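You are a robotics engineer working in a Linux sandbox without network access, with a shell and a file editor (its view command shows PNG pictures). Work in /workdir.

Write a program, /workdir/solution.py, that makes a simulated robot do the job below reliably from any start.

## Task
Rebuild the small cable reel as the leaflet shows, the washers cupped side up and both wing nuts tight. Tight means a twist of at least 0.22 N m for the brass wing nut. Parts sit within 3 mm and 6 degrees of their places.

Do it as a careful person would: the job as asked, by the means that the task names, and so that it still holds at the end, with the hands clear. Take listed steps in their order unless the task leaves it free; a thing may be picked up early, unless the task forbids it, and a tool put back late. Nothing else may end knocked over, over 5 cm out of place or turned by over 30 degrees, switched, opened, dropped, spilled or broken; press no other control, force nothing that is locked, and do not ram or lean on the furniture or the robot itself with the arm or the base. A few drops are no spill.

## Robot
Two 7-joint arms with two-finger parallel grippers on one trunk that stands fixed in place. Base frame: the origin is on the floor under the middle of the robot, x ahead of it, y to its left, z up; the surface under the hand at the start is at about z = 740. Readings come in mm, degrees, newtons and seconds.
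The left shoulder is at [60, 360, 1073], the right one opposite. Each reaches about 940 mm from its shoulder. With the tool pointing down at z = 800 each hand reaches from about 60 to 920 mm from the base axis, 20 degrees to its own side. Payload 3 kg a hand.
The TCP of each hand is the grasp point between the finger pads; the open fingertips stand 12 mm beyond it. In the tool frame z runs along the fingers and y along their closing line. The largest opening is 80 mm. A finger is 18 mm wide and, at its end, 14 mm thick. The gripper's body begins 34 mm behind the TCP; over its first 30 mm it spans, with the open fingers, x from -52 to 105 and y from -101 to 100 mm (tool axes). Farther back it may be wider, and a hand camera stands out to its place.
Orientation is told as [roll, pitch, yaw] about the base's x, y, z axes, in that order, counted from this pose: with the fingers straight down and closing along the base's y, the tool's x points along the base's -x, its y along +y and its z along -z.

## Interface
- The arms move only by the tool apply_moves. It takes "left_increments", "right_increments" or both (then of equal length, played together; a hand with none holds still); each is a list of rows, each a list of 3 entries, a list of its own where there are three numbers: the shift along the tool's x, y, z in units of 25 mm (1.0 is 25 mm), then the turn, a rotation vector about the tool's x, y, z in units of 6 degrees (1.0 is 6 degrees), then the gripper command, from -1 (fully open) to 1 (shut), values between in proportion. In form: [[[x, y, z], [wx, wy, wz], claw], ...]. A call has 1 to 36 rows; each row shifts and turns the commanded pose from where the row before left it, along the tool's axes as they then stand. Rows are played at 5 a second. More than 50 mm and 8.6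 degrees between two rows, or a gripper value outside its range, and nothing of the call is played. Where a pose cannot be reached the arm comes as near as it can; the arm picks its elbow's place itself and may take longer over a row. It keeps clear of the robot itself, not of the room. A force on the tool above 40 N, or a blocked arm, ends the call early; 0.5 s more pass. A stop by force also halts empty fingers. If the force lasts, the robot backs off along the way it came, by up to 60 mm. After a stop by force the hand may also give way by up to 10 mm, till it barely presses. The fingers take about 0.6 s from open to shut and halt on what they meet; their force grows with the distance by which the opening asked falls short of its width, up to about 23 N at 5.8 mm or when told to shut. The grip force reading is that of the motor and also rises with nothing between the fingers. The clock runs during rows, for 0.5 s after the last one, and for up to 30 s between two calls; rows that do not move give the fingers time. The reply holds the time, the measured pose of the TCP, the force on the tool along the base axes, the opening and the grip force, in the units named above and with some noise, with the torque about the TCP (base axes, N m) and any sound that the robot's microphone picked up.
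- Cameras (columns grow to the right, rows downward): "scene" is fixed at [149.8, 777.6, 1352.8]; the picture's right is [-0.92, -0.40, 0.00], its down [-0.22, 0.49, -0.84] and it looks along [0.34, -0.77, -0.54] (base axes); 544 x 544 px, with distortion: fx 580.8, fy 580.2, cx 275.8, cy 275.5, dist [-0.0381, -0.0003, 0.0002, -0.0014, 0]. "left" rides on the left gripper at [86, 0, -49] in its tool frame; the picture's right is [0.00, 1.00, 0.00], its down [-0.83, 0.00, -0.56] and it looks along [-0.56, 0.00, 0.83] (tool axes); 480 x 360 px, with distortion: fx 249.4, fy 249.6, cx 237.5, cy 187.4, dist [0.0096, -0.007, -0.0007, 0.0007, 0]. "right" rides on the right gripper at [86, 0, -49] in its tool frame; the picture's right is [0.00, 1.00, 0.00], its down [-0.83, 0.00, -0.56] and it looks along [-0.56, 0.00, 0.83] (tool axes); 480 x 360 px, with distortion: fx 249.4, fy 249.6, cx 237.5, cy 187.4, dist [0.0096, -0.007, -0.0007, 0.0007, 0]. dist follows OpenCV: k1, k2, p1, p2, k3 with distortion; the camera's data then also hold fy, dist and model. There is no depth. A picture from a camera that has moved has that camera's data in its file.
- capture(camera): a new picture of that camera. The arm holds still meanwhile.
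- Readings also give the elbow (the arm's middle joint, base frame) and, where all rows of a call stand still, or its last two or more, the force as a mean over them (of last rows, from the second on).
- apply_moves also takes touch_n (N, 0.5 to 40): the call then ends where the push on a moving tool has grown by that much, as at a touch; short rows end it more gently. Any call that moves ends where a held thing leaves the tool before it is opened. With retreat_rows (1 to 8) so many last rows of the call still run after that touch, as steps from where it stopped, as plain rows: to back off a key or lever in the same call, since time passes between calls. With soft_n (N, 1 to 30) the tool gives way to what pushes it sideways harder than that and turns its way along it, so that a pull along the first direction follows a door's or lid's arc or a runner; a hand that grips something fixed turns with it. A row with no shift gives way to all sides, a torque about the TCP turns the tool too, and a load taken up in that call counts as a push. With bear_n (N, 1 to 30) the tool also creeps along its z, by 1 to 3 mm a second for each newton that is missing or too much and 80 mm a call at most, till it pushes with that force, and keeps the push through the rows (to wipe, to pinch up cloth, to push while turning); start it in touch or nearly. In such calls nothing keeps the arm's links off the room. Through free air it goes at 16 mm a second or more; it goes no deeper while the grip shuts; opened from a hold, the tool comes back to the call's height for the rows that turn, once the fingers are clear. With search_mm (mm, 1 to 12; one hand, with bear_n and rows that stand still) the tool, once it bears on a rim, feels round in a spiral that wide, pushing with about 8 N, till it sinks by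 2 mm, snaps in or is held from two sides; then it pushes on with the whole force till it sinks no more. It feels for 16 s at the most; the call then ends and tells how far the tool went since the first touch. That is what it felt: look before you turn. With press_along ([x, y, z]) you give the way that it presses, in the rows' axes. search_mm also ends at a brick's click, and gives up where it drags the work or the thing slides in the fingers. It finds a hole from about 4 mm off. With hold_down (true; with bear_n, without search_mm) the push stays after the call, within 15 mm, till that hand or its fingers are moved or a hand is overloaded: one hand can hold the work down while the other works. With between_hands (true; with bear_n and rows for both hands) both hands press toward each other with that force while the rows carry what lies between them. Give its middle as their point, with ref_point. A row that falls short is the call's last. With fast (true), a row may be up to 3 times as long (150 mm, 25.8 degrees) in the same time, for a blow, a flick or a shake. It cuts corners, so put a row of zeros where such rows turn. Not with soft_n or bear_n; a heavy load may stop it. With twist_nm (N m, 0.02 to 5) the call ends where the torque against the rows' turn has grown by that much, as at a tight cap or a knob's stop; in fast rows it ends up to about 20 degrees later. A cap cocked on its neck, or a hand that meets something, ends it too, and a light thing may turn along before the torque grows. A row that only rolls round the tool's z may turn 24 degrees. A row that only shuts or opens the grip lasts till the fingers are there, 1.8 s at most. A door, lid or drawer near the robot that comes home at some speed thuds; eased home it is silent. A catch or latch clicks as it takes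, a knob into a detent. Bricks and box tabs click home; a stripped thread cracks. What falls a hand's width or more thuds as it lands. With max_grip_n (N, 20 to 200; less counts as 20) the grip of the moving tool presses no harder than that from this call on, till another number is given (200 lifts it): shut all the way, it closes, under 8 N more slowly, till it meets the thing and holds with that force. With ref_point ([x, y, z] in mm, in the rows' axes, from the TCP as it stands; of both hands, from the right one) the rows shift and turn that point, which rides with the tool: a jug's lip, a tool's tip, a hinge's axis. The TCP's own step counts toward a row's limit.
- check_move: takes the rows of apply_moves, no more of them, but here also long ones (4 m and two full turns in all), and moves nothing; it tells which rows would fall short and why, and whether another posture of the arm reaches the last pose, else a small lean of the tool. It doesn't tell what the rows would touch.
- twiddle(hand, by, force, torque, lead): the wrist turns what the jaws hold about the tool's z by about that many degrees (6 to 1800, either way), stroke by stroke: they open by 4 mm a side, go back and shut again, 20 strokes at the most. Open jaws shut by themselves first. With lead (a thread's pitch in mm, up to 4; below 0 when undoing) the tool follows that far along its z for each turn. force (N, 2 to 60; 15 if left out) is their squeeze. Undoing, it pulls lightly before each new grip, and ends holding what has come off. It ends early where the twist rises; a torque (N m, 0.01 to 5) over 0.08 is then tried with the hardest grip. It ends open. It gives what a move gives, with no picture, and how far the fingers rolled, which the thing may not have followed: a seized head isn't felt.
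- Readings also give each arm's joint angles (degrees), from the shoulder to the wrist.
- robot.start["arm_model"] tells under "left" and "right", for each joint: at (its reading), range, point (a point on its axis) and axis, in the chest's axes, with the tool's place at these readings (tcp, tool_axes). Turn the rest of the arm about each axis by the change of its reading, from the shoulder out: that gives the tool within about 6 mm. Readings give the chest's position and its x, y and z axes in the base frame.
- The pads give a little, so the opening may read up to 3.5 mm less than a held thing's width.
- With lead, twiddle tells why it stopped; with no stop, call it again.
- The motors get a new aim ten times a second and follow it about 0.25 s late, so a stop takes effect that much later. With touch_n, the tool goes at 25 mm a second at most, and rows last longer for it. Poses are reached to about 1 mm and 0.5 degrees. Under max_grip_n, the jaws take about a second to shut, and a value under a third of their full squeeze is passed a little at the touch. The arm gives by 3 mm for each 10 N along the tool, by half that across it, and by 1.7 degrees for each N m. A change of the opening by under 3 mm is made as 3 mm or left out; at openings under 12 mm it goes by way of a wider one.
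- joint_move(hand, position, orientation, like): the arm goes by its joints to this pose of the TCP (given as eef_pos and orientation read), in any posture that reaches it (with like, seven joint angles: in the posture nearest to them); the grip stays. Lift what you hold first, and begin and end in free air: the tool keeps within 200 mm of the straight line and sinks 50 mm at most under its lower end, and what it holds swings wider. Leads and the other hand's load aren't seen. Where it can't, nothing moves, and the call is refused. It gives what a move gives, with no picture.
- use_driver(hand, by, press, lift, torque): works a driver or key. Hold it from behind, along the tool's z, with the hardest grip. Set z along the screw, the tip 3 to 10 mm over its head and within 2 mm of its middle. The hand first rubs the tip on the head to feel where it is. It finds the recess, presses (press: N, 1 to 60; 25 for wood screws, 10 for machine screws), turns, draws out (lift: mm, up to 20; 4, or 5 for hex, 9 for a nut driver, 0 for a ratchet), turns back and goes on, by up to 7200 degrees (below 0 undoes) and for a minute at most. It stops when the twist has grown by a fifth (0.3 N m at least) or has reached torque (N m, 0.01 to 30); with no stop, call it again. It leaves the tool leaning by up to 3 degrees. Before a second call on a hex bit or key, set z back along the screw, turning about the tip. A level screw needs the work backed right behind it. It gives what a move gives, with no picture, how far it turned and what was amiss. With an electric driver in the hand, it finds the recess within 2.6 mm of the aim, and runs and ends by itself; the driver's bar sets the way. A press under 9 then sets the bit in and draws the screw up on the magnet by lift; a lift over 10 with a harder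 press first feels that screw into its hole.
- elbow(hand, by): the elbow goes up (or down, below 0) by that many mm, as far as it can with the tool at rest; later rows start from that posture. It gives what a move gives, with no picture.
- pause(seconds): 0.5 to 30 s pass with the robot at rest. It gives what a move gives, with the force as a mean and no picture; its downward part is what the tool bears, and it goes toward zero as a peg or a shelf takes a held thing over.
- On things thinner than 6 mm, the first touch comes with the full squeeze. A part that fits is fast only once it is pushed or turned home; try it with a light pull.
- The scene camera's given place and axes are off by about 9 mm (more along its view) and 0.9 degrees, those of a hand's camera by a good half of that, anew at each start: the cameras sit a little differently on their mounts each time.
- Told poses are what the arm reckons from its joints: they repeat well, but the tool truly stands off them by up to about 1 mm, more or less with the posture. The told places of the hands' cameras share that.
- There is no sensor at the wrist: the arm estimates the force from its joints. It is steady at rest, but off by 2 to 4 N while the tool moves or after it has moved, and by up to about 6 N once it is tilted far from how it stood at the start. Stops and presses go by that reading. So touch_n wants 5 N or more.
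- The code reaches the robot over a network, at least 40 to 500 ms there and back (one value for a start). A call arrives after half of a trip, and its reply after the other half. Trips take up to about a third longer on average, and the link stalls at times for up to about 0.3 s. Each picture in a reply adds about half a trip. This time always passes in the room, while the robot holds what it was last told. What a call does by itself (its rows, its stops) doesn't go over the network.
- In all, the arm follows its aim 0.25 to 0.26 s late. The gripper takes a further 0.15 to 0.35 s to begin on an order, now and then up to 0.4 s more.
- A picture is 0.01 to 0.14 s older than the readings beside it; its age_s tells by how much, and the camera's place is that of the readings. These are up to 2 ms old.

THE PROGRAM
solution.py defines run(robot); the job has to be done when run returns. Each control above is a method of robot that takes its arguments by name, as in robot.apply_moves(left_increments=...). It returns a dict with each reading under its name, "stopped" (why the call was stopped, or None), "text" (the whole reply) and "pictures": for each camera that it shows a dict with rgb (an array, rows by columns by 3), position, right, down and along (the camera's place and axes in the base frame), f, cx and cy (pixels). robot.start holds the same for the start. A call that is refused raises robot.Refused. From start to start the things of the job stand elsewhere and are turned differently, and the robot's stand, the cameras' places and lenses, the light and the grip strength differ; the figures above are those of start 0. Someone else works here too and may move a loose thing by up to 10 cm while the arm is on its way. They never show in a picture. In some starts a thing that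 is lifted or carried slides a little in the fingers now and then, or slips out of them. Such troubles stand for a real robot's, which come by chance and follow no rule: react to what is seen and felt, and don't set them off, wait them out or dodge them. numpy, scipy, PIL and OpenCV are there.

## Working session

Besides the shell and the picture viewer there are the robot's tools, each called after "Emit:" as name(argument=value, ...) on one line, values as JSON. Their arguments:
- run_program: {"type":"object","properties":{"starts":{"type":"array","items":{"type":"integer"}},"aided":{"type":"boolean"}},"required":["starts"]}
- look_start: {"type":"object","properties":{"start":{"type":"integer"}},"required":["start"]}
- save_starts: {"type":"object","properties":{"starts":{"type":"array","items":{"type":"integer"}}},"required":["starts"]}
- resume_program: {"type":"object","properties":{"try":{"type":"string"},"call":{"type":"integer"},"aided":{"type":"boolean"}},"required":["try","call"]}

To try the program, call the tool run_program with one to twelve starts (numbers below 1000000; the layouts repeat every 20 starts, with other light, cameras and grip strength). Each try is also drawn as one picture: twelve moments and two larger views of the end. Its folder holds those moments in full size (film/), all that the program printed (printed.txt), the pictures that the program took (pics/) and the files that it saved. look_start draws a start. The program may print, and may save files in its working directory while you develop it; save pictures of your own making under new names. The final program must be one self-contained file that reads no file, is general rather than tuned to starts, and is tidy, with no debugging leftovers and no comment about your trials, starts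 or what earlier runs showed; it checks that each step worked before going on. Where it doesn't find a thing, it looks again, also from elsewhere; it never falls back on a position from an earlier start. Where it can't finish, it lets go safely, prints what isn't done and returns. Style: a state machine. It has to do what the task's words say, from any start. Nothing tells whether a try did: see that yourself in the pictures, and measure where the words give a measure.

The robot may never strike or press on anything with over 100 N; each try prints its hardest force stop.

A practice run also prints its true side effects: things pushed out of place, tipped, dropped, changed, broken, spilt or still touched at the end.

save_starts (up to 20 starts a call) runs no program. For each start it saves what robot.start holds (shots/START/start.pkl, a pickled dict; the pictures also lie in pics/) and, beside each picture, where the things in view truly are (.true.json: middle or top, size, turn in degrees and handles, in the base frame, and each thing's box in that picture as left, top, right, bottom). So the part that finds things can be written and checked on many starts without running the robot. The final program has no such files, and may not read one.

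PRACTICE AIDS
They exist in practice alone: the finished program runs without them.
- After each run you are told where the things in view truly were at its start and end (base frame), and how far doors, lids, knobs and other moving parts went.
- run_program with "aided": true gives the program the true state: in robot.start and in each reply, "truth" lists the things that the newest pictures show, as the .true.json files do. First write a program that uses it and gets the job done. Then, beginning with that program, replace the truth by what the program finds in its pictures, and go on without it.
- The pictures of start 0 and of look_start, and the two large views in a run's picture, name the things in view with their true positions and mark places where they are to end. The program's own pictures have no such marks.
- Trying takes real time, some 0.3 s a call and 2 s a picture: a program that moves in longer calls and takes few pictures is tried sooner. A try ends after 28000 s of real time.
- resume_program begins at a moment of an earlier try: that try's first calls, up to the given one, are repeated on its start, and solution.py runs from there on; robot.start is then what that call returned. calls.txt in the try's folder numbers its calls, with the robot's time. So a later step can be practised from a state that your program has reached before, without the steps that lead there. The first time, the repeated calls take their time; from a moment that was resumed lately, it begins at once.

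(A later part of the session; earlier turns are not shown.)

```bash
cd /workdir && cat src/d_job.py && cat src/i_run.py && cat dev/build.sh dev/main.py dev/ed.py
```

```text
# ---------------------------------------------------------------- the job

BASE_FACE = TABLE + BASE_HEIGHT
BOARD_FACE = TABLE + BOARD_HEIGHT
LOOSE_FACE = TABLE + STAND_HEIGHT + FLANGE_THICKNESS
REEL_HEIGHT = STAVE_BODY + FLANGE_THICKNESS
STAVE_LIFT = BOLT_LENGTH + TENON_LENGTH + 18.0
CLEAR_HEIGHT = BASE_FACE + BOLT_LENGTH + 45.0
TURNING_HEIGHT = CLEAR_HEIGHT + 70.0
TOP_TRAVEL = BASE_FACE + BOLT_LENGTH + FLANGE_THICKNESS + 20.0
NUT_SEAT = BOLT_LENGTH - 15.4
RIM_REACH = math.sqrt(FLANGE_RADIUS ** 2 - 40.0 ** 2)
ARM_STIFFNESS = vec(13.0, 13.0, 2.7)
THREAD_LEAD = 1.25
SNUG_TWIST, TIGHT_TWIST, FIRM_TWIST = 0.13, 0.22, 0.40
STEEPEST_PITCH, SCREWING_REACH = 56.0, 770.0
CAMERA_FREEDOM = (6, 6, 6, 1, 1, 1)
REST = {"left": Pose((420, 340, 1030), TOOL_DOWN), "right": Pose((420, -330, 1030), TOOL_DOWN)}
LOOKOUTS = {"left": [(550, 170), (600, 0), (550, 330), (720, 150), (420, 50)],
            "right": [(550, -270), (700, -270), (430, -300), (550, -100)]}
RACK_LOOKOUTS = [(550, 300), (700, 280), (430, 280), (550, 420), (550, 170)]
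SEARCH = np.array([radius * toward(angle) for radius, step in ((0.0, 360), (0.9, 90), (1.7, 45)) for angle in range(0, 360, step)])


def between(a, b):
    return Pose((a.pos + b.pos) / 2, yaw=a.yaw + wrap(b.yaw - a.yaw) / 2)


def upright_pitch(axis):
    """The hand's pitch at which this axis, given in the tool's frame, points up."""
    return math.degrees(math.atan2(axis[0], -axis[2]))


def rim_grip(direction, lean, sink):
    """The pose, on a flange, of an open hand whose fingers lie against the rim and reach that far under it."""
    axes = tool_axes((0, -lean, direction + 180))
    return Pose(RIM_REACH * toward(direction) - FLANGE_THICKNESS * UP - axes @ (-FINGER_WIDTH / 2, 0, FINGERTIP - sink), axes)


class Job:
    """The state machine: each state is a method that gives the name of the next one."""

    def __init__(self, robot):
        self.link = Link(robot)
        self.left, self.right = Hand(self.link, "left"), Hand(self.link, "right")
        self.base = self.top = self.rack = self.tray = self.stand = self.pair = self.leaflet_foot = None
        self.stock, self.filled, self.top_on = [], [], False
        self.washers_on, self.nuts_on, self.nuts_tight = [], [], []
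        self.held = self.errand = self.fallen = None
        self.width, self.place, self.beside, self.idle_twists = 0.0, None, [], [0.0]

    # ------------------------------------------------------------ shared means

    def lookouts(self, hand, first=None):
        for x, y in ([] if first is None else [first[:2]]) + LOOKOUTS[hand.side]:
            yield hand.look_at(vec(x, y, TABLE), 436, 0, 20)

    def rest(self, hand):
        hand.travel(REST[hand.side], CLEAR_HEIGHT + 60)

    def relief(self, *others):
        """All that is known to stand on the table, and behind it a slope where the leaflet leans."""
        solids = [disc(self.base.pos, FLANGE_RADIUS + 1), *others]
        solids += [disc(self.reel.pos if self.top_on else self.top.pos, FLANGE_RADIUS + 1)]
        solids += [disc(self.bolt_tip(k), 5.0) for k in (0, 1)]
        solids += [disc(self.bolt_tip(k) - 12 * UP, WASHER_RADIUS + 1) for k in self.washers_on]
        solids += [disc(self.bolt_tip(k) + 13 * UP, NUT_SPAN / 2 + 1) for k in self.nuts_on]
        staves = [slot_pose(self.base, k) for k in self.filled if not self.top_on] + [rack_poses(self.rack)[k] for k in self.stock]
        solids += [slab(stave, 7.5, 24.5, STAVE_BODY + TENON_LENGTH) for stave in staves]
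        solids += [slab(self.rack, 151, 111)] + [slab(self.rack @ Pose((x, 0, 0)), 18, 103, RACK_HEIGHT) for x in (-60, 60)]
        if self.tray:
            solids += [slab(self.tray, 151.5, 111.5), disc(self.stand_top, STAND_RADIUS + 1.5)]
            solids += [disc(self.tray.out(top), radius) for top, radius in PEGS]
        behind = max(self.leaflet_foot, max(solid[:, 0].max() for solid in solids) + 15.0)
        solids += [slab(Pose((behind + 120.0, self.base.pos[1], TABLE)), 120.0 - 0.5 * rise, 360.0, rise + 20.0) for rise in range(0, 200, 20)]
        return Relief(solids)

    @property
    def reel(self):
        """Where the top flange belongs."""
        return self.base.raised(REEL_HEIGHT)

    @property
    def stand_top(self):
        return self.tray.out((STAND_PLACE, 0, STAND_HEIGHT - BOARD_HEIGHT))

    def bolt_tip(self, number):
        return bolt_pose(self.base, number).pos + BOLT_LENGTH * UP

    def grip(self, hand, thing, width, errand):
        """Shuts the fingers on the thing; errand is the state that is to carry it on."""
        hand.open_to(0)
        if not width - 5.0 < hand.gap < width + 2.5:
            raise Trouble(f"the fingers are {hand.gap:.0f} mm apart, not {width:.0f} mm")
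        self.held, self.width, self.errand = hand.tool.inverse() @ thing, width, errand

    def sight_held(self, view, model, freedom, least_share, blocks=()):
        """Corrects the thing's place in the fingers, where it may have slid down; False if it does not show."""
        guesses = [(view.tool @ self.held).raised(-slide) for slide in (0, 3, 6, 9, 12)]
        thing, share = best_fit(model, [view], guesses, freedom, (4, 2, 1.5), blocks)
        dbg("  held seen", guesses[0].into(thing.pos), rotvec_of(guesses[0].axes.T @ thing.axes), round(share, 2))
        if share > least_share:
            self.held = view.tool.inverse() @ thing
        return share > least_share

    def release(self, hand, extra=10.0):
        hand.open_to(self.width + extra)
        self.held = None

    def back_off(self, hand):
        """Lifts the hand clear; unless it still carries something, it opens first."""
        hand.play(hand.still(3))
        if self.held is None or hand.gap < 3.0:
            self.held = None
            hand.open_to(hand.gap + 14.0)
        if self.top_on:
            hand.unwind(CLEAR_HEIGHT)
        hand.go(hand.drawn_in(hand.aim.at(max(hand.pos[2], TURNING_HEIGHT))), step=15)
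        if self.held is None:
            hand.set_gap(80)

    def slip_over(self, hand, pose_at, above, enough, below, force, spread=1.0):
        """Lowers the held thing from above to below; where it meets an edge before it is low enough, tries beside that place."""
        for offset in spread * SEARCH:
            hand.steer(pose_at(above).shifted(offset))
            hand.feel(pose_at(below).shifted(offset), 1.5, force)
            dbg("  off", hand.true_pos - pose_at(below).pos)
            if hand.gap < self.width - 5.0:
                raise Trouble("the part has left the fingers")
            if hand.true_pos[2] < pose_at(enough).pos[2]:
                return
            hand.go(hand.aim.at(pose_at(above).pos[2]))
        raise Trouble("the part does not slip into its place")

    def locate_reel(self, hand):
        """Finds the reel anew; gives a view of it from straight above, or past the stave that the hand holds."""
        rise, model = (REEL_HEIGHT, Flange()) if self.top_on else (0.0, OpenReel(self.filled))
        blind = self.held is not None and not self.top_on
        for distance, side in ((330, 1), (330, -1), (440, 1), (330, -1)):
            face, yaw = self.base.raised(rise), hand.steep_yaw(self.base.pos)
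            view = hand.look_at(face.pos + 180.0 * blind * side * toward(yaw + 90), distance - rise / 2, yaw, 4, TURNING_HEIGHT + 50 * blind)
            seen = find_flange(view, face, 260.0, model, stave_blocks(view.tool @ self.held) if blind else ())
            dbg("  reel located", seen and (seen.pos - face.pos, wrap(seen.yaw - face.yaw)))
            if seen:
                self.base = seen.at(self.base.pos[2])
                if norm(self.base.pos[:2] - face.pos[:2]) < 25.0:
                    return view
        raise Trouble("the reel is not to be seen")

    # ------------------------------------------------------------ first look

    def calibrate(self, hand, flange, first_view, stations):
        """Corrects the place and the colours of the hand's camera, from several views of a flange."""
        bearing = hand.bearing(flange.pos)
        views = [first_view] + [hand.look_at(flange.pos, distance, bearing + yaw, slant) for yaw, slant, distance in stations]
        flange = agree(views, flange)
        flange, share = fit(Flange(), views, flange, (20, 20, 10, 0, 0, 10), (10, 6, 3, 2, 1.5), camera_freedom=CAMERA_FREEDOM)
        if share < 0.55:
            hand.camera_fix = np.zeros(6)
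            raise Trouble(f"the views of the {hand.side} camera do not agree")
        ring = disc(flange.pos, 82.0)
        grey = np.array([np.median([views[-1].sample(views[-1].log[..., c], ring)]) for c in range(3)], np.float32)
        hand.colour_cast = hand.colour_cast + grey - grey.mean()
        return flange, views

    def locate_top(self):
        """The loose flange, on its stand or off it, and the view that shows it."""
        for view in self.lookouts(self.right, self.top and self.top.pos):
            for height in (LOOSE_FACE, BOARD_FACE + FLANGE_THICKNESS):
                top = find_flange(view, Pose((600, -250, height)), 420.0)
                if top and top.pos[1] < (self.base.pos[1] if self.base else 0.0) - 120.0:
                    return top, view
        raise Trouble("the loose flange is not to be seen")

    def find_top(self):
        top, view = self.locate_top()
        top, views = self.calibrate(self.right, top, view, ((-30, 15, 240), (30, 42, 260), (140, 22, 230)))
        top = along_holes(views[1:], top)
        self.top, share = fit(Flange(holes=True), views, top, (20, 20, 10, 0, 0, 10), (2, 1.5), camera_freedom=CAMERA_FREEDOM)
        dbg("top", self.top.pos, self.top.yaw, share, self.right.camera_fix, self.right.colour_cast)
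        self.stand = self.top.pos
        self.rest(self.right)
        return "find_base"

    def find_base(self):
        for view in self.lookouts(self.left):
            base = find_flange(view, Pose((600, 50, BASE_FACE)), 420.0)
            if base and norm(base.pos - self.top.pos) > 150.0:
                break
        else:
            raise Trouble("the bolted flange is not to be seen")
        base, views = self.calibrate(self.left, base, view, ((-140, 22, 260), (-20, 42, 290), (30, 15, 270)))
        base = along_bolts(views[1:], base)
        self.base, share = fit(Flange(), views, base, (20, 20, 10, 0, 0, 10), (2, 1.5), bolt_blocks(base), CAMERA_FREEDOM)
        self.leaflet_foot = max(bare_until(view, at_height(self.base.pos + (175, 0, 0), TABLE)) for view in views)
        dbg("base", self.leaflet_foot - self.base.pos[0], self.base.pos, self.base.yaw, share, self.left.camera_fix)
        return "find_rack"

    # ------------------------------------------------------------ giving up

    @property
    def progress(self):
        return sum(map(bool, (self.top, self.base, self.top_on))) + sum(map(len, (self.filled, self.washers_on, self.nuts_on, self.nuts_tight)))

    def set_down(self):
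        """Lowers whatever a hand still holds onto its board, and lets go there."""
        if self.held:
            hand, spot = (self.right, self.stand_top) if self.top_on else (self.left, self.rack.pos)
            tool = Pose(spot + FINGERTIP * UP, tool_axes((0, 0, hand.easy_yaw(spot))))
            hand.travel(hand.drawn_in(tool.at(TURNING_HEIGHT)), TURNING_HEIGHT)
            hand.feel(tool)
            self.release(hand, 20.0)

    def give_up(self):
        for step in (self.put_top_back, self.set_down, *(partial(move, hand) for move in (self.back_off, self.rest) for hand in (self.left, self.right))):
            with suppress(*SETBACKS):
                step()
        undone = [(6 - len(self.filled), "stave(s) to set"), (1 - self.top_on, "top flange to put on"), (2 - len(self.washers_on), "washer(s) to lay"),
                  (2 - len(self.nuts_tight), "wing nut(s) to tighten"), (1, "last check to pass")]
        print("Not done:", ", ".join(f"{count} {what}" for count, what in undone if count))


SETBACKS = (Trouble, ValueError, ArithmeticError, cv2.error)
AFTER_TROUBLE = {
    "find_top": ("find_top",),
    "find_base": ("find_base",),
    "check_staves": ("check_staves", "find_rack", "take_stave", "set_stave", "find_stave", "fetch_stave", "rack_stave", "drag_stave"),
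    "check_top": ("check_top", "take_top", "set_top"),
    "check_small_parts": ("check_small_parts", "put_down", "find_washer", "take_washer", "set_washer", "tip_washer", "flip_washer",
                          "find_nut", "take_nut", "lay_nut", "stand_nut", "set_nut", "run_down", "tighten", "finish"),
}
MOST_STEPS_WITHOUT_PROGRESS = 45


def run(robot):
    job, state = Job(robot), "find_top"
    best, steps = 0, 0
    while state and steps < MOST_STEPS_WITHOUT_PROGRESS:
        try:
            state = getattr(job, state)()
        except SETBACKS as trouble:
            print(f"{state}: {trouble}")
            state = next(check for check, states in AFTER_TROUBLE.items() if state in states)
        best, steps = max(best, job.progress), 0 if job.progress > best else steps + 1
    if state:
        job.give_up()
#!/bin/bash
# usage: build.sh [stop_state] [state file] [extra dev file]
cd /workdir
{ cat src/*.py dev/hooks.py; echo "STOP_AT = '${1}'"; if [ -n "$2" ]; then echo "SAVED = $(cat $2)"; else echo "SAVED = None"; fi; cat dev/main.py; [ -n "$3" ] && cat $3; } > solution.py
python3 -m py_compile solution.py && echo built

def run(robot):
    import traceback
    job, state = _make(robot, SAVED)
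    state, troubles = START_AT or state or "find_top", 0
    best, steps = 0, 0
    while state and state != STOP_AT and steps < MOST_STEPS_WITHOUT_PROGRESS and troubles <= MAX_TROUBLES:
        _note(job, state)
        try:
            state = getattr(job, state)()
        except SETBACKS as t:
            if not isinstance(t, Trouble): dbg(traceback.format_exc()); print('BUG', repr(t))
            dbg('TROUBLE', state, t); print('TROUBLE', state, _n[0], str(t)[:80])
            troubles += 1
            state = next(check for check, states in AFTER_TROUBLE.items() if state in states)
        best, steps = max(best, job.progress), 0 if job.progress > best else steps + 1
    _note(job, state); print('END', state)
    if state and state != STOP_AT: job.left.look(); job.right.look(); job.give_up()
    if state is None: job.right.look_at(job.reel.pos, 200, 0, 40); job.rest(job.right)
START_AT = None
MAX_TROUBLES = 6
import os; os.chdir('/workdir')
def sub(p, a, b):
    p='src/'+p+'.py'; s=open(p).read(); assert s.count(a)==1, (p, a, s.count(a)); open(p,'w').write(s.replace(a,b))
def span(p, a, b, new):
    p='src/'+p+'.py'; s=open(p).read(); i=s.index(a); j=s.index(b,i) if b else len(s); open(p,'w').write(s[:i]+new+s[j:])
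```

```bash
cd /workdir && cat src/g_washers.py
```

```text
    # ------------------------------------------------------------ washers

    def searching(self):
        """Views of the flange board, which is found anew, and then of the other places where a small part may lie."""
        hand = self.right
        middle = self.tray.out((-30, 0, 0)) if self.tray else at_height(self.stand, BOARD_FACE) - (70, 0, 0)
        for distance in (330, 440):
            view = hand.look_at(middle, distance, hand.bearing(middle), 15, CLEAR_HEIGHT + 10)
            tray = find_board(view, middle, 260.0)
            if tray:
                self.tray = max((tray, tray.turned(180)), key=lambda side: stand_likeness(view, side, self.stand))
                self.stand = self.stand_top
                break
        if self.tray is None:
            raise Trouble("the flange board is not to be seen")
        yield view
        for shift, yaw in (((0, -90, 0), 0), ((0, -90, 0), 70), ((140, -130, 0), 0), ((-90, -130, 0), 0), ((0, 110, 0), 40), ((60, -420, 0), 0)):
            target = self.base.pos + shift
            yield hand.look_at(target, 360, hand.bearing(target) + yaw, 10, CLEAR_HEIGHT + 10)

    def go_over(self, hand, tool):
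        """Goes to the pose at a height at which the hand clears what is on the way."""
        if not hand.is_close(tool.pos):
            hand.unwind(CLEAR_HEIGHT)
        relief, start, end = self.relief(), hand.angles, hand.angles_for(tool)
        height = max(hand.pos[2], tool.pos[2])
        way = [Pose(at_height(hand.pos + part * (tool.pos - hand.pos), height), tool_axes(start + part * (end - start))) for part in np.linspace(0, 1, 25)]
        hand.travel(tool, height + max(0.0, 30.0 - min(relief.room(pose, hand.gap, 40.0) for pose in way)))

    def tipping_plans(self, pitch, offset):
        """Ways to hold the thing over the stand with the hand tipped, that far from the middle toward the hand.

        Tipped in line with the forearm the wrist would flip over, so it is rather tipped across it.
        """
        for yaw in range(70, 191, 10):
            axes = tool_axes((0, pitch, self.right.bearing(self.stand_top) + yaw))
            yield 0.5 * abs(yaw - 110), Pose(self.stand_top - offset * at_height(axes[:, 2], 0) - axes @ self.held.pos, axes)

    def lower_onto_stand(self, plans, footing, outline):
        """Sets the footing of the held thing on the stand, by the best of the plans; each is a cost and a tool pose."""
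        hand, relief = self.right, self.relief()
        plans = [(cost, tool.raised(self.stand_top[2] - (tool @ self.held).out(footing)[:, 2].min())) for cost, tool in plans]
        plans.sort(key=lambda plan: plan[0] + hand.strain(plan[1]) - 8.0 * min(0.0, relief.room(plan[1], hand.gap, hand.gap + 14)))
        for cost, tool in plans[:12]:
            dbg("  put", cost, tool.pos, hand.angles_for(tool), hand.stretch(tool), relief.room(tool, hand.gap, hand.gap + 14))
            tool = tool.raised(-min(0.0, relief.above((tool @ self.held).out(outline)), relief.room(tool, hand.gap)))
            upright = Pose(tool.pos + 50 * UP, tool_axes((0, 0, hand.angles_for(tool)[2])))
            if hand.reaches(upright, tool.raised(50), tool):
                break
        else:
            raise Trouble("the hand cannot set the part on the stand")
        self.go_over(hand, upright)
        hand.travel(tool.raised(50), upright.pos[2])
        hand.steer(tool.raised(18))
        hand.feel(tool.raised(-2), 1.5, 5.0)
        dbg("  down", hand.true_pos - tool.pos)
        place = hand.tool @ self.held
        self.release(hand, 15.0)
        hand.go(hand.aim.raised(60), step=15)
        return place

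    def put_down(self):
        """Lays a small part that cannot be placed as it is held on the stand, to be taken anew."""
        bulk = lattice((-12, 12), (-12, 12), (-2, 2))
        self.lower_onto_stand(self.tipping_plans(0.0, 0.0), bulk, bulk)
        return "check_small_parts"

    def shove(self, points):
        """Pushes a small part that cannot be taken as it lies, with the shut fingers, to where it has more room."""
        hand, relief = self.right, self.relief(*self.beside)
        middle, (bottom, top) = points.mean(0), np.percentile(points[:, 2], (0, 100))
        plans = []
        for angle, flip, aside in itertools.product(range(0, 360, 15), (0, 180), (0, -10, 10)):
            way = 28.0 * toward(angle)
            behind = FINGER_WIDTH / 2 + 4.0 - ((points - middle) @ toward(angle)).min()
            start = Pose(at_height(middle - behind * toward(angle) + aside * toward(angle + 90), top + FINGERTIP), tool_axes((0, 0, angle + flip)))
            sink = min(top - bottom - 3.0, *(relief.room(start.shifted(part * way), 0.0) - 1.5 for part in np.linspace(0, 1.2, 7)))
            crowding = np.mean([relief.above((middle + way + radius * toward(side))[None]) < middle[2] - bottom - 3.0 for radius in (20, 35) for side in range(0, 360, 20)])
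            fall = max(0.0, relief.above((middle + way)[None]) - (middle[2] - bottom))
            cost = -2 * min(sink, 6.0) - 3 * relief.freedom(points + 2 * UP, way) + 30 * crowding + fall + 0.3 * abs(aside) + 0.2 * hand.strain(start)
            plans.append((cost, start.raised(-sink), 1.2 * way))
        cost, start, way = min(plans, key=lambda plan: plan[0])
        dbg("  shove", cost, start.pos, start.yaw, way, top + FINGERTIP - start.pos[2])
        hand.open_to(0)
        self.go_over(hand, start.raised(30))
        hand.steer(start.raised(15))
        if hand.feel(start, 3.0, 5.0):
            hand.feel(start.shifted(way), 3.0, 8.0)
            hand.go(hand.aim.shifted(-0.15 * way))
        hand.go(hand.aim.raised(30))
        return "check_small_parts"

    def is_on_bolt(self, point, numbers):
        return any(norm(point - self.bolt_tip(k) + 6 * UP) < 20.0 for k in numbers)

    def check_small_parts(self):
        self.back_off(self.right)
        view = self.locate_reel(self.right)
        if self.held:
            errand, self.errand = self.errand, "put_down"
            return errand
        self.nuts_on = [k for k in (0, 1) if has_nut(view, self.bolt_tip(k))]
        self.washers_on = [k for k in (0, 1) if k in self.nuts_on or self.has_washer(view, k)]
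        dbg("  on", self.washers_on, self.nuts_on)
        return self.next_small_part()

    def next_small_part(self):
        if len(self.washers_on) < 2:
            return "find_washer"
        if set(self.nuts_on) - set(self.nuts_tight):
            return "run_down"
        return "find_nut" if len(self.nuts_on) < 2 else "tighten"

    def has_washer(self, view, number):
        place = Pose(self.bolt_tip(number) - 12 * UP)
        washer, share = fit(Washer(), [view], place, (2, 2, 2, 4, 4, 0), (5, 3, 2, 1.5), bolt_blocks(self.base))
        dbg("  washer placed", washer.pos - place.pos, washer.tilt, share)
        return share > 0.55 and norm(washer.pos - place.pos) < 4.0

    def find_washer(self):
        for view in self.searching():
            levels = (BOARD_FACE + 8, self.stand_top[2] + 5, self.reel.pos[2] + 5)
            washers = [washer for z in levels for washer in find_washers(view, view.on_level(view.centre, z), 220.0)]
            washers = [washer for washer in washers if not self.is_on_bolt(washer.pos, self.washers_on)]
            dbg("  washers", [w.pos for w in washers])
            if washers:
                washers.sort(key=lambda washer: norm(washer.pos - self.base.pos))
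                self.place, self.beside = washers[-1].pos, [disc(washer.pos, WASHER_RADIUS) for washer in washers[:-1]]
                return "take_washer"
        raise Trouble("no washer is to be seen")

    def washer_grip(self, washer):
        relief, width, easy = self.relief(*self.beside), 2 * WASHER_RADIUS, self.right.easy_yaw(washer.pos)
        grips = []
        for yaw in range(-135, 136, 15):
            tool = Pose(washer.pos + 4.0 * UP, tool_axes((0, 0, easy + yaw)))
            rise = max(0.0, -relief.room(tool, width, width + 10))
            grips.append((self.right.strain(tool) + 0.05 * abs(yaw) + 10.0 * rise, tool.raised(rise), rise))
        cost, tool, rise = min(grips, key=lambda grip: grip[0])
        dbg("  washer grip", cost, rise, tool.yaw)
        if rise > 8.0:
            raise Trouble("there is no room to take the washer")
        return tool, rise > 0

    def take_washer(self):
        hand = self.right
        tool, _ = self.washer_grip(Pose(self.place))
        hand.set_gap(2 * WASHER_RADIUS + 10)
        hand.travel(tool.raised(40), CLEAR_HEIGHT)
        washer, share = fit(Washer(), [hand.look()], Pose(self.place), (5, 5, 5, 2, 2, 0), (12, 6, 3, 2, 1.5))
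        dbg("  washer seen", washer.pos, washer.tilt, share)
        if share < 0.55:
            raise Trouble("the washer is not where it was")
        tool, grounded = self.washer_grip(washer)
        hand.go(tool.at(hand.pos[2]))
        hand.steer(tool.raised(14))
        hand.feel(tool.raised(-2.0 * grounded), 2.0, 5.0)
        self.grip(hand, washer, 2 * WASHER_RADIUS, "set_washer")
        hand.go(hand.aim.raised(25), step=10)
        return "set_washer"

    def sight_held_washer(self, view):
        if not self.sight_held(view, Washer(), (2, 2, 2, 4, 4, 0), 0.5):
            raise Trouble("the washer is not to be seen in the fingers")

    def tip_washer(self):
        """Tips a washer that lies hollow side down in the fingers, against the stand's edge."""
        hand, relief = self.right, self.relief()
        reach, sink = 11.5, 12.5
        tools = [Pose(self.stand_top + (STAND_RADIUS + reach) * toward(yaw), tool_axes((0, 0, yaw))) for yaw in range(0, 360, 10)]
        tools = [Pose(tool.pos - tool.axes @ self.held.pos, tool.axes) for tool in tools]
        tool = min(tools, key=lambda tool: hand.strain(tool) - min(10.0, relief.room(tool.raised(-sink), hand.gap)))
        self.go_over(hand, tool.raised(20))
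        hand.steer(tool.raised(8))
        hand.feel(tool.raised(-sink), 2.0, 20.0)
        tipped = math.degrees(math.atan2(tool.pos[2] - hand.true_pos[2], reach))
        dbg("  flip", hand.true_pos, hand.read("ft_force"), tipped)
        self.held, self.errand = Pose(self.held.pos, turn(pitch=tipped) @ self.held.axes), "flip_washer"
        hand.go(hand.aim.raised(30), step=10)
        return "flip_washer"

    def flip_washer(self):
        """Tips the washer on past upright, and lets it fall over on the stand."""
        rim = disc((0, 0, 0), WASHER_RADIUS)
        self.lower_onto_stand(self.tipping_plans(STEEPEST_PITCH, -10.0), rim, rim)
        return "find_washer"

    def sight_reel(self, view, blocks=()):
        blocks = [*blocks, *bolt_blocks(self.base), *[block(Pose(self.bolt_tip(k)), (-18, -18, -17), (18, 18, -11)) for k in self.washers_on]]
        seen, share = fit(Flange(), [view], self.reel, (6, 6, 1, 0, 0, 4), (14, 8, 4, 2, 1.5), blocks)
        dbg("  reel seen", seen.pos - self.reel.pos, wrap(seen.yaw - self.reel.yaw), share)
        if share < 0.55:
            raise Trouble("the reel is not where it was")
        self.base = seen.raised(-REEL_HEIGHT)

    def over_bolt(self, number, rise, yaw):
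        """The tool pose that holds the thing level, its origin that far above the bolt's tip."""
        axes = tool_axes((0, 0, yaw))
        up = axes @ self.held.axes[:, 2]
        axes = spin(np.degrees(np.cross(up, UP))) @ axes
        return Pose(self.bolt_tip(number) + rise * UP - axes @ self.held.pos, axes)

    def set_washer(self):
        hand, number = self.right, min({0, 1} - set(self.washers_on))
        view = hand.look()
        self.sight_held_washer(view)
        if not is_hollow_up(view, view.tool @ self.held):
            return "tip_washer"
        yaw = hand.bearing(self.base.pos) + 15
        self.go_over(hand, self.over_bolt(number, 40, yaw))
        view = hand.look()
        self.sight_held_washer(view)
        self.sight_reel(view, [block(view.tool @ self.held, (-19, -19, -5), (19, 19, 1))])
        hand.steer(self.over_bolt(number, 16, yaw))
        self.slip_over(hand, lambda rise: self.over_bolt(number, rise, yaw), 7.0, -5.0, -7.0, 5.0)
        self.release(hand)
        hand.go(hand.aim.raised(45), step=15)
        if not self.has_washer(hand.look(), number):
            raise Trouble("the washer does not lie round its bolt")
        self.washers_on.append(number)
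        return self.next_small_part()
```

```bash
cd /workdir && cat src/h_nuts.py; cat dev/hooks.py; cat dev/el.py dev/lg.sh dev/jt.py
```

```text
    # ------------------------------------------------------------ wing nuts

    def find_nut(self):
        for view in self.searching():
            relief = self.relief()
            places = [relief.hit(view, pixel, 8.0) for pixel, _ in brass_patches(view, 40)]
            places = [p for p in places if not self.is_on_bolt(p, self.nuts_on) and p[0] < self.base.pos[0] + 260.0]
            dbg("  nuts", places)
            if places:
                places.sort(key=lambda p: norm(p - self.stand_top))
                self.place, self.beside = places[0], [disc(p + 14 * UP, NUT_SPAN / 2) for p in places[1:]]
                return "take_nut"
        raise Trouble("no wing nut is to be seen")

    def nut_grips(self, nut):
        """Ways to take the nut from above: cost, tool pose, width, opening, how far the fingers reach past it, and the next state."""
        hand, relief = self.right, self.relief(*self.beside)
        tips = ((-NUT_SPAN / 2, 0, WING_TIP_HEIGHT), (NUT_SPAN / 2, 0, WING_TIP_HEIGHT))
        leans = (0, -8, -14, -20, -26) if nut.tilt > 12 else (0,)
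        ways = [(tips, 9.0, offset, roll, lean, 2 * abs(offset) + 10 * (1 - roll)) for offset in (0, -4, 4) for roll in (1.0, 0.5, 0.0) for lean in leans]
        if 70 < nut.tilt < 105:
            ways += [(((0, 0, 0), (0, 0, 16.5)), spare, 0, 0.0, 0, 36 - spare) for spare in (16.0, 11.0)]
        if nut.tilt > 30:
            ways += [(((side * 20.3, 0, 14.2), (side * 12.0, 0, 20.4)), 9.0, 0, 0.0, 0, 45) for side in (-1, 1)]
        for (ends, spare, offset, roll, lean, bother), flip in itertools.product(ways, (90, -90)):
            a, b = nut.out(ends)
            axes = tool_axes((0, 0, heading(b - a) + flip))
            along = (b - a) @ axes
            axes = axes @ turn(roll=np.clip(roll * math.degrees(math.atan(along[2] / along[1])), -35, 35)) @ turn(pitch=lean)
            width, askew = np.abs((b - a) @ axes)[1:]
            deepest = Pose((a + b) / 2, axes) @ Pose((offset, 0, askew / 2 + 10.0 - FINGERTIP))
            depth = next((d for d in np.arange(10.0, 2.4, -0.5) if relief.room(deepest.backed(10.0 - d), width, width + spare) >= 0), None)
            if depth is None:
                continue
            errand, pitch = "lay_nut", upright_pitch(nut.axes[:, 2] @ axes)
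            if ends is tips and -20 < pitch < STEEPEST_PITCH + 26:
                errand = "set_nut" if nut.tilt < 12 else "stand_nut"
                bother += 0.8 * max(0.0, pitch - STEEPEST_PITCH - 10)
            tool = deepest.backed(10.0 - depth)
            cost = bother + 70 * (errand == "lay_nut") + 0.2 * abs(lean) + 2 * askew - 6 * min(depth, 6.0) + hand.strain(tool)
            yield cost, tool, width, width + spare, depth, errand

    def take_nut(self):
        hand = self.right
        nut = find_nut([self.close_view(self.place, yaw) for yaw in (-45, 45)], self.place)
        grips = list(self.nut_grips(nut))
        if not grips:
            return self.shove(nut.out(np.vstack(NUT_PARTS)))
        cost, tool, width, opening, depth, errand = min(grips, key=lambda grip: grip[0])
        dbg("  nut grip", cost, tool.pos, 180 - tool.tilt, width, depth, errand)
        hand.set_gap(opening)
        self.go_over(hand, tool.backed(32))
        seen, misfit = fit_nut([Silhouette(hand.look(), nut.out(NUT_MIDDLE), 10.0)], nut, (1, 1, 1, 2, 2, 2))
        dbg("  nut seen", seen.pos - nut.pos, misfit)
        if misfit > 0.6:
            raise Trouble("the wing nut is not where it was")
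        seen = seen if misfit < 0.2 else nut
        tool = tool.shifted(at_height(seen.out(NUT_MIDDLE) - nut.out(NUT_MIDDLE), 0))
        hand.steer(tool.backed(depth + 16))
        hand.feel(tool.backed(-1.0 if depth < 5 else 0.7), 2.0, 5.0)
        dbg("  down", hand.true_pos - tool.pos)
        if hand.true_pos[2] > tool.pos[2] + max(2.0, depth - 2.0):
            raise Trouble("the fingers met something over the wing nut")
        self.grip(hand, seen, width, errand)
        dbg("  gap", hand.gap)
        hand.go(hand.aim.backed(10), hand.aim.backed(10).raised(15), step=10)
        return errand

    def close_view(self, place, yaw):
        hand, relief = self.right, self.relief()
        tool = hand.viewpoint(place, 150, hand.easy_yaw(place) + yaw, 30)
        while relief.room(tool, hand.gap) < 10.0:
            tool = tool.shifted(-10.0 * tool.axes @ CAMERA_AXIS)
        self.go_over(hand, tool)
        return hand.look()

    def sight_held_nut(self, view):
        """Corrects the nut's place in the hand, if enough of it shows."""
        guess = view.tool @ self.held
        if view.hand.gap < 3.0:
            raise Trouble("the wing nut has left the fingers")
        if self.width > NUT_SPAN - 5.0:
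            nut, misfit = fit_nut([Silhouette(view, guess.out(NUT_MIDDLE), 20.0)], guess, (2, 2, 2, 8, 8, 8) if guess.tilt > 12 else (1, 1, 1, 1, 1, 1))
            held = view.tool.inverse() @ nut
            dbg("  held nut", held.pos, held.axes[:, 2], held.axes[:, 0], misfit)
            if misfit < 0.35:
                self.held = held

    def lay_nut(self):
        """Lays the nut on the stand with its lower wing over the edge, where the fingers get at the tips of both wings."""
        hand, relief = self.right, self.relief()
        self.sight_held_nut(hand.look())
        bore = TOOL_DOWN @ self.held.axes[:, 2]
        axes = spin(np.cross(bore, UP) / norm(np.cross(bore, UP)) * np.clip(-math.degrees(math.asin(bore[2])), -30, 30)) @ TOOL_DOWN
        plans = []
        for yaw in range(0, 360, 10):
            tool = Pose((0, 0, 0), turn(yaw=yaw) @ axes)
            nut = tool @ self.held
            wing = -np.sign(nut.axes[2, 0]) * nut.axes[:, 0]
            tool = tool.shifted(self.stand_top + (STAND_RADIUS - 12.5) * toward(heading(wing)) + 8 * UP - nut.out((0, 0, 14)))
            down = -np.sign(nut.axes[2, 1]) * nut.axes[:, 1]
            regrip = np.c_[nut.axes[:, 2], np.cross(down, nut.axes[:, 2]), down] @ turn(pitch=-20)
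            regrip = Pose((tool @ self.held).out((0, 0, WING_TIP_HEIGHT)), regrip)
            plans.append((2 * hand.strain(regrip) + max(0.0, -5.0 - relief.room(regrip, 50.0)), tool))
        return self.put_nut_on_stand(plans)

    def put_nut_on_stand(self, plans):
        self.place = self.lower_onto_stand(plans, NUT_PARTS[0], np.vstack(NUT_PARTS)).out(NUT_MIDDLE)
        return "take_nut"

    def stand_nut(self):
        self.sight_held_nut(self.right.look())
        return self.put_nut_on_stand(self.tipping_plans(min(STEEPEST_PITCH, upright_pitch(self.held.axes[:, 2])), 20.0))

    def set_nut(self):
        hand, number = self.right, min({0, 1} - set(self.nuts_on))
        yaw = hand.easy_yaw(self.base.pos) + 15
        self.held = Pose(self.held.pos, [[0, 1, 0], [1, 0, 0], [0, 0, -1]])
        self.sight_held_nut(hand.look())
        self.go_over(hand, self.over_bolt(number, 28, yaw))
        view = hand.look()
        self.sight_held_nut(view)
        self.sight_reel(view, [block(view.tool @ self.held, (-20, -9, -1), (20, 9, 22))])
        hand.steer(self.over_bolt(number, 12, yaw))
        self.slip_over(hand, lambda rise: self.over_bolt(number, rise, yaw), 3.0, -2.0, -4.0, 5.0)
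        hand.feel(self.over_bolt(number, -9, yaw), 1.0, 5.0)
        dbg("  nut off", (hand.tool @ self.held).pos - self.bolt_tip(number))
        self.release(hand, 14.0)
        self.nuts_on.append(number)
        return "run_down"

    def sight_nut_on_bolt(self, number):
        """Where the nut is on its bolt, and which way its wings point."""
        hand, tip = self.right, self.bolt_tip(number)
        hand.set_gap(NUT_SPAN + 14)
        views = [self.close_view(tip, yaw) for yaw in (-40, 50)]
        self.sight_reel(views[1])
        tip = self.bolt_tip(number)
        stub = np.vstack([disc(tip, 4.5), disc(tip - 4 * UP, 4.5)])
        silhouettes = [Silhouette(view, tip, 20.0, PALE_BRASS).without(stub) for view in views]
        guess = min((Pose(tip - 13 * UP, yaw=yaw) for yaw in range(0, 180, 15)), key=lambda nut: nut_misfit(silhouettes, nut))
        nut, misfit = fit_nut(silhouettes, guess, (1, 1, 5, 1, 1, 20))
        dbg("  nut on bolt", nut.pos - tip, nut.tilt, nut.yaw, wrap(nut.yaw - self.base.yaw, 180), misfit)
        if misfit > 0.4 or norm((nut.pos - tip)[:2]) > 3.0:
            raise Trouble("the wing nut is not on its bolt")
        return Pose(at_height((tip + nut.pos) / 2, nut.pos[2]), yaw=nut.yaw)

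    def clamp_nut(self, hand, foot, yaw):
        """Takes the nut by its barrel, so that the fingers' edges drive the wings."""
        tool = Pose(foot + (FINGERTIP + 6.5) * UP, tool_axes((0, 0, yaw)))
        hand.go(tool)
        hand.steer(tool)
        hand.open_to(0)
        if abs(hand.gap - 14.5) > 3:
            raise Trouble("the fingers are not on the nut's barrel")

    def reel_swing(self, hand):
        """Keeps track of the reel while the hand is at a nut; gives how far it has turned along since the last look."""
        seen, share = fit(Flange(), [hand.look()], self.reel, (4, 4, 0.5, 0, 0, 6), (14, 8, 4, 2, 1.5), [block(self.reel, (-55, -21, 0), (55, 21, 24))])
        dbg("  swing", seen.pos - self.reel.pos, wrap(seen.yaw - self.reel.yaw), share)
        if share < 0.4:
            raise Trouble("the reel has slipped")
        swing, self.base = wrap(self.base.yaw - seen.yaw), seen.at(self.base.pos[2])
        return swing

    def spin_nut(self, hand, end, step):
        """Turns the nut on to the end, that far between two looks; False if it takes the reel along."""
        while hand.angles[2] > end + 1:
            swing = min(step, hand.angles[2] - end)
            hand.go(hand.aim.turned(swing / 2), hand.aim.turned(swing).raised(-THREAD_LEAD * swing / 360))
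            self.idle_twists.append(hand.read("torque")[2])
            if self.reel_swing(hand) > 6.0:
                return False
        return True

    def twist_home(self, hand, end):
        """Turns the nut on in short steps and presses the reel on the table meanwhile; True if it gets tight.

        The press is straight down, and lighter than what makes the fingers slide down the barrel.
        A nut that drags the pressed reel round with it is tight, whatever the arm feels.
        """
        press = hand.read("ft_force") + np.clip(0.5 * hand.read("grasp_force"), 11.0, 18.0) * UP
        lowest = hand.true_pos[2] - 1.6

        def twist_after(swing):
            hand.go(hand.aim.shifted((hand.read("ft_force") - press) / ARM_STIFFNESS).turned(swing))
            dbg("  twist", swing, hand.read("torque")[2] - np.median(self.idle_twists), hand.read("ft_force") - press, hand.true_pos[2] - lowest)
            return hand.read("torque")[2] - np.median(self.idle_twists)

        twists, swings, tight = [twist_after(0), twist_after(0)], [0.0], False
        self.reel_swing(hand)
        while not tight and hand.angles[2] > end + 1 and hand.true_pos[2] > lowest:
            twists.append(twist_after(4 if twists[-1] > SNUG_TWIST else 8))
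            swings.append(self.reel_swing(hand) if twists[-1] > SNUG_TWIST else 0.0)
            tight = np.median(twists[-3:]) >= FIRM_TWIST or (sum(swings[-2:]) > 3.0 and np.mean(twists[-2:]) > TIGHT_TWIST)
        for _ in range(3):
            if twists[-1] > SNUG_TWIST:
                twists.append(twist_after(-1.5))
        hand.go(hand.aim.at(hand.true_pos[2]))
        return tight

    def screw(self, number, runs_freely):
        """Turns the nut, half a turn at a time, till it is tight."""
        hand, nut = self.right, self.sight_nut_on_bolt(number)
        easy, yaw, seat = hand.easy_yaw(nut.pos), nut.yaw + 5, self.base.pos[2] + NUT_SEAT
        offset, slack = at_height(nut.pos - self.bolt_tip(number), 0), nut.pos[2] - seat
        for stroke in range(24):
            start = easy + 65 + wrap(yaw - easy - 65, 180)
            end = max(start - 180, easy - 145)
            foot = at_height(self.bolt_tip(number) + offset, seat + max(slack, 0.0))
            if stroke == 0:
                self.go_over(hand, Pose(foot + 50 * UP, tool_axes((0, 0, start))))
            self.clamp_nut(hand, foot, start)
            if runs_freely and slack > 1.7:
                runs_freely, tight = self.spin_nut(hand, end, 180 if slack > 3.0 else 30), False
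            else:
                tight = self.twist_home(hand, end)
            dbg("  stroke", stroke, slack, hand.true_pos, hand.read("ft_force"), hand.read("torque")[2], hand.gap, hand.read("grasp_force"))
            hand.open_to(NUT_SPAN + 14)
            if tight:
                hand.go(hand.aim.raised(45))
                return
            yaw = hand.angles[2]
            slack -= THREAD_LEAD * (start - yaw) / 360
        raise Trouble("the nut does not come down")

    def check_nut_is_down(self, number):
        if self.sight_nut_on_bolt(number).pos[2] > self.base.pos[2] + NUT_SEAT + 1.8:
            raise Trouble("a wing nut stands above its washer")

    def run_down(self):
        number = min(set(self.nuts_on) - set(self.nuts_tight))
        self.screw(number, True)
        self.locate_reel(self.right)
        self.check_nut_is_down(number)
        self.nuts_tight.append(number)
        return self.next_small_part()

    def tighten(self):
        """Tries both nuts again, with the fingers clear of the washers and the reel drawn together."""
        for number in self.nuts_tight:
            self.screw(number, False)
        return "finish"

    def finish(self):
        self.locate_reel(self.right)
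        for number in (0, 1):
            self.check_nut_is_down(number)
        self.rest(self.right)
        print("The reel is rebuilt and both wing nuts are tight.")
        return None

import pickle as _pk
_log = open('log.txt', 'w')
def dbg(*a):
    print(*[round(float(x), 2) if isinstance(x, float) else x for x in a], file=_log, flush=True)
np.set_printoptions(precision=2, suppress=True, linewidth=200)
_call = Link.call
_n = [0]
def _logged(self, name, **a):
    r = _call(self, name, **a)
    _n[0] += 1
    if name == 'capture':
        pic = dict(r['pictures'][a['camera']])
        rd = {k: v for k, v in self.reading.items() if k not in ('pictures', 'arm_model', 'text')}
        h = getattr(_job[0], a['camera'], None) if _job else None
        _pk.dump({'pic': pic, 'reading': rd, 'side': a['camera'], 'fix': h and h.camera_fix, 'cast': h and h.colour_cast, 'mount': h and (h.mount.pos, h.mount.axes)}, open(f'v{_n[0]:03d}.pkl', 'wb'))
        dbg(f'   #{_n[0]} capture {a["camera"]}')
        _watch(r)
    elif name != 'check_move':
        for s in ('left', 'right'):
            if f'{s}_increments' in a or a.get('hand') == s or name == 'pause':
                g = lambda k: self.reading[f'{s}_{k}']
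                opt = {k: (np.round(v, 1).tolist() if isinstance(v, list) else v) for k, v in a.items() if 'increments' not in k}
                dbg(f'   #{_n[0]} t{self.reading["clock"]} {name[:5]} {s[0]} n{len(a.get(s + "_increments", []))} p{g("eef_pos")} o{g("orientation")} F{g("ft_force")} T{g("torque")} g{g("finger_gap")}/{g("grasp_force")} j{[round(x) for x in g("joint angles")]} e{[round(x) for x in g("elbow")]}'.replace(', ', ','), opt or '')
        for l in r['text'].split('\n'):
            if not l.startswith(('left_', 'right_', 'clock', 'chest', 'left joints allow', 'right joints allow', 'truth', 'head pan', 'stops so far')): dbg('      >>', l[:400])
    return r
Link.call = _logged
_job = []
_known = []
def _watch(r):
    for t in r.get('truth') or []:
        c = np.array(t['centre']); same = [k for k in _known if k[0] == t['name'] and norm(k[1] - c) < 6]
        if same: same[0][1] = c
        else:
            _known.append([t['name'], c])
            if _n[0] > 0 and (c[2] < 815 or 'leaf' in t['name']): dbg('   NEW', _n[0], t['name'], c, t['yaw'], t['tilt'])
def truth(link, name):
    return [t for t in link.reading['truth'] if name in t['name']]
def _flat(x):
    if isinstance(x, Pose): return ('POSE', x.pos.tolist(), x.axes.tolist())
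    if isinstance(x, np.ndarray): return ('ARR', x.tolist())
    if isinstance(x, (list, tuple)): return [_flat(y) for y in x]
    if isinstance(x, dict): return {k: _flat(y) for k, y in x.items()}
    if isinstance(x, (np.floating, np.integer, np.bool_)): return x.item()
    return x
def _unflat(x):
    if isinstance(x, tuple) and x[0] == 'POSE': return Pose(x[1], x[2])
    if isinstance(x, tuple) and x[0] == 'ARR': return np.array(x[1])
    if isinstance(x, list): return [_unflat(y) for y in x]
    if isinstance(x, dict): return {k: _unflat(y) for k, y in x.items()}
    return x
def _note(job, state):
    dbg('STATE', state, 'after call', _n[0])
    d = {k: v for k, v in job.__dict__.items() if k not in ('link', 'left', 'right', 'pair')}
    hs = {s: {k: v for k, v in getattr(job, s).__dict__.items() if k != 'link'} for s in ('left', 'right')}
    open(f'state{_n[0]:03d}.txt', 'w').write(repr(_flat({'state': state, 'job': d, 'hands': hs, 'n': _n[0]})))
def _make(robot, saved):
    if not saved:
        _watch(robot.start); job = Job(robot); _job.append(job); return job, None
    saved = _unflat(saved)
    robot.start['pictures'] = {s: dict(position=[0, 0, 0], right=[1, 0, 0], down=[0, 1, 0], along=[0, 0, 1]) for s in ('left', 'right')}
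    job = Job(robot); job.__dict__.update(saved['job'])
    for s in ('left', 'right'): getattr(job, s).__dict__.update(saved['hands'][s])
    _n[0] = saved['n']; _job.append(job)
    return job, saved['state']
import re,sys,numpy as np
for run in sys.argv[1:]:
    E={'l':[],'r':[]}; st=None
    for l in open(f'{run}/log.txt'):
        if l.startswith('STATE'): st=l.split()[1]
        m=re.search(r'#(\d+) .* (?:apply|elbow|joint) (.) .* j\[(.*?)\] e\[(.*?)\]',l)
        if m: E[m[2]].append(([int(x) for x in m[4].split(',')],m[1],st))
    out=[]
    for s in 'lr':
        if E[s]:
            o=max(E[s],key=lambda e:abs(e[0][1])); i=min(E[s],key=lambda e:abs(e[0][1]))
            out.append(f"{s}: out {o[0]} {o[2]}#{o[1]} in {i[0]} {i[2]}#{i[1]}")
    print(run[5:],' | '.join(out).replace(', ',','))
#!/bin/bash
# usage: lg.sh run [width] -> notes only
grep -vE "^   #|head pan|changed by as much|approached as far as the arm can: row 1$" /workdir/runs/$1/log.txt | cut -c1-${2:-170}
import re,sys
st=None;last=None
for l in open(f'/workdir/runs/{sys.argv[1]}/log.txt'):
    if l.startswith('STATE'): st=l.split()[1]
    m=re.search(r'#(\d+) \S+ (apply|elbow|joint) '+sys.argv[2]+r' .* p\[(.*?)\] o\[(.*?)\].* j\[(.*?)\] e\[(.*?)\]',l)
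    if m and int(sys.argv[3])<=int(m[1])<=int(sys.argv[4]):
        e=[int(x) for x in m[6].split(',')]
        if last is None or max(abs(a-b) for a,b in zip(e,last))>40 or m[2]!='apply':
            print(m[1],m[2][0],st,[round(float(x)) for x in m[3].split(',')],[round(float(x)) for x in m[4].split(',')][1:],m[5],e); last=e
```

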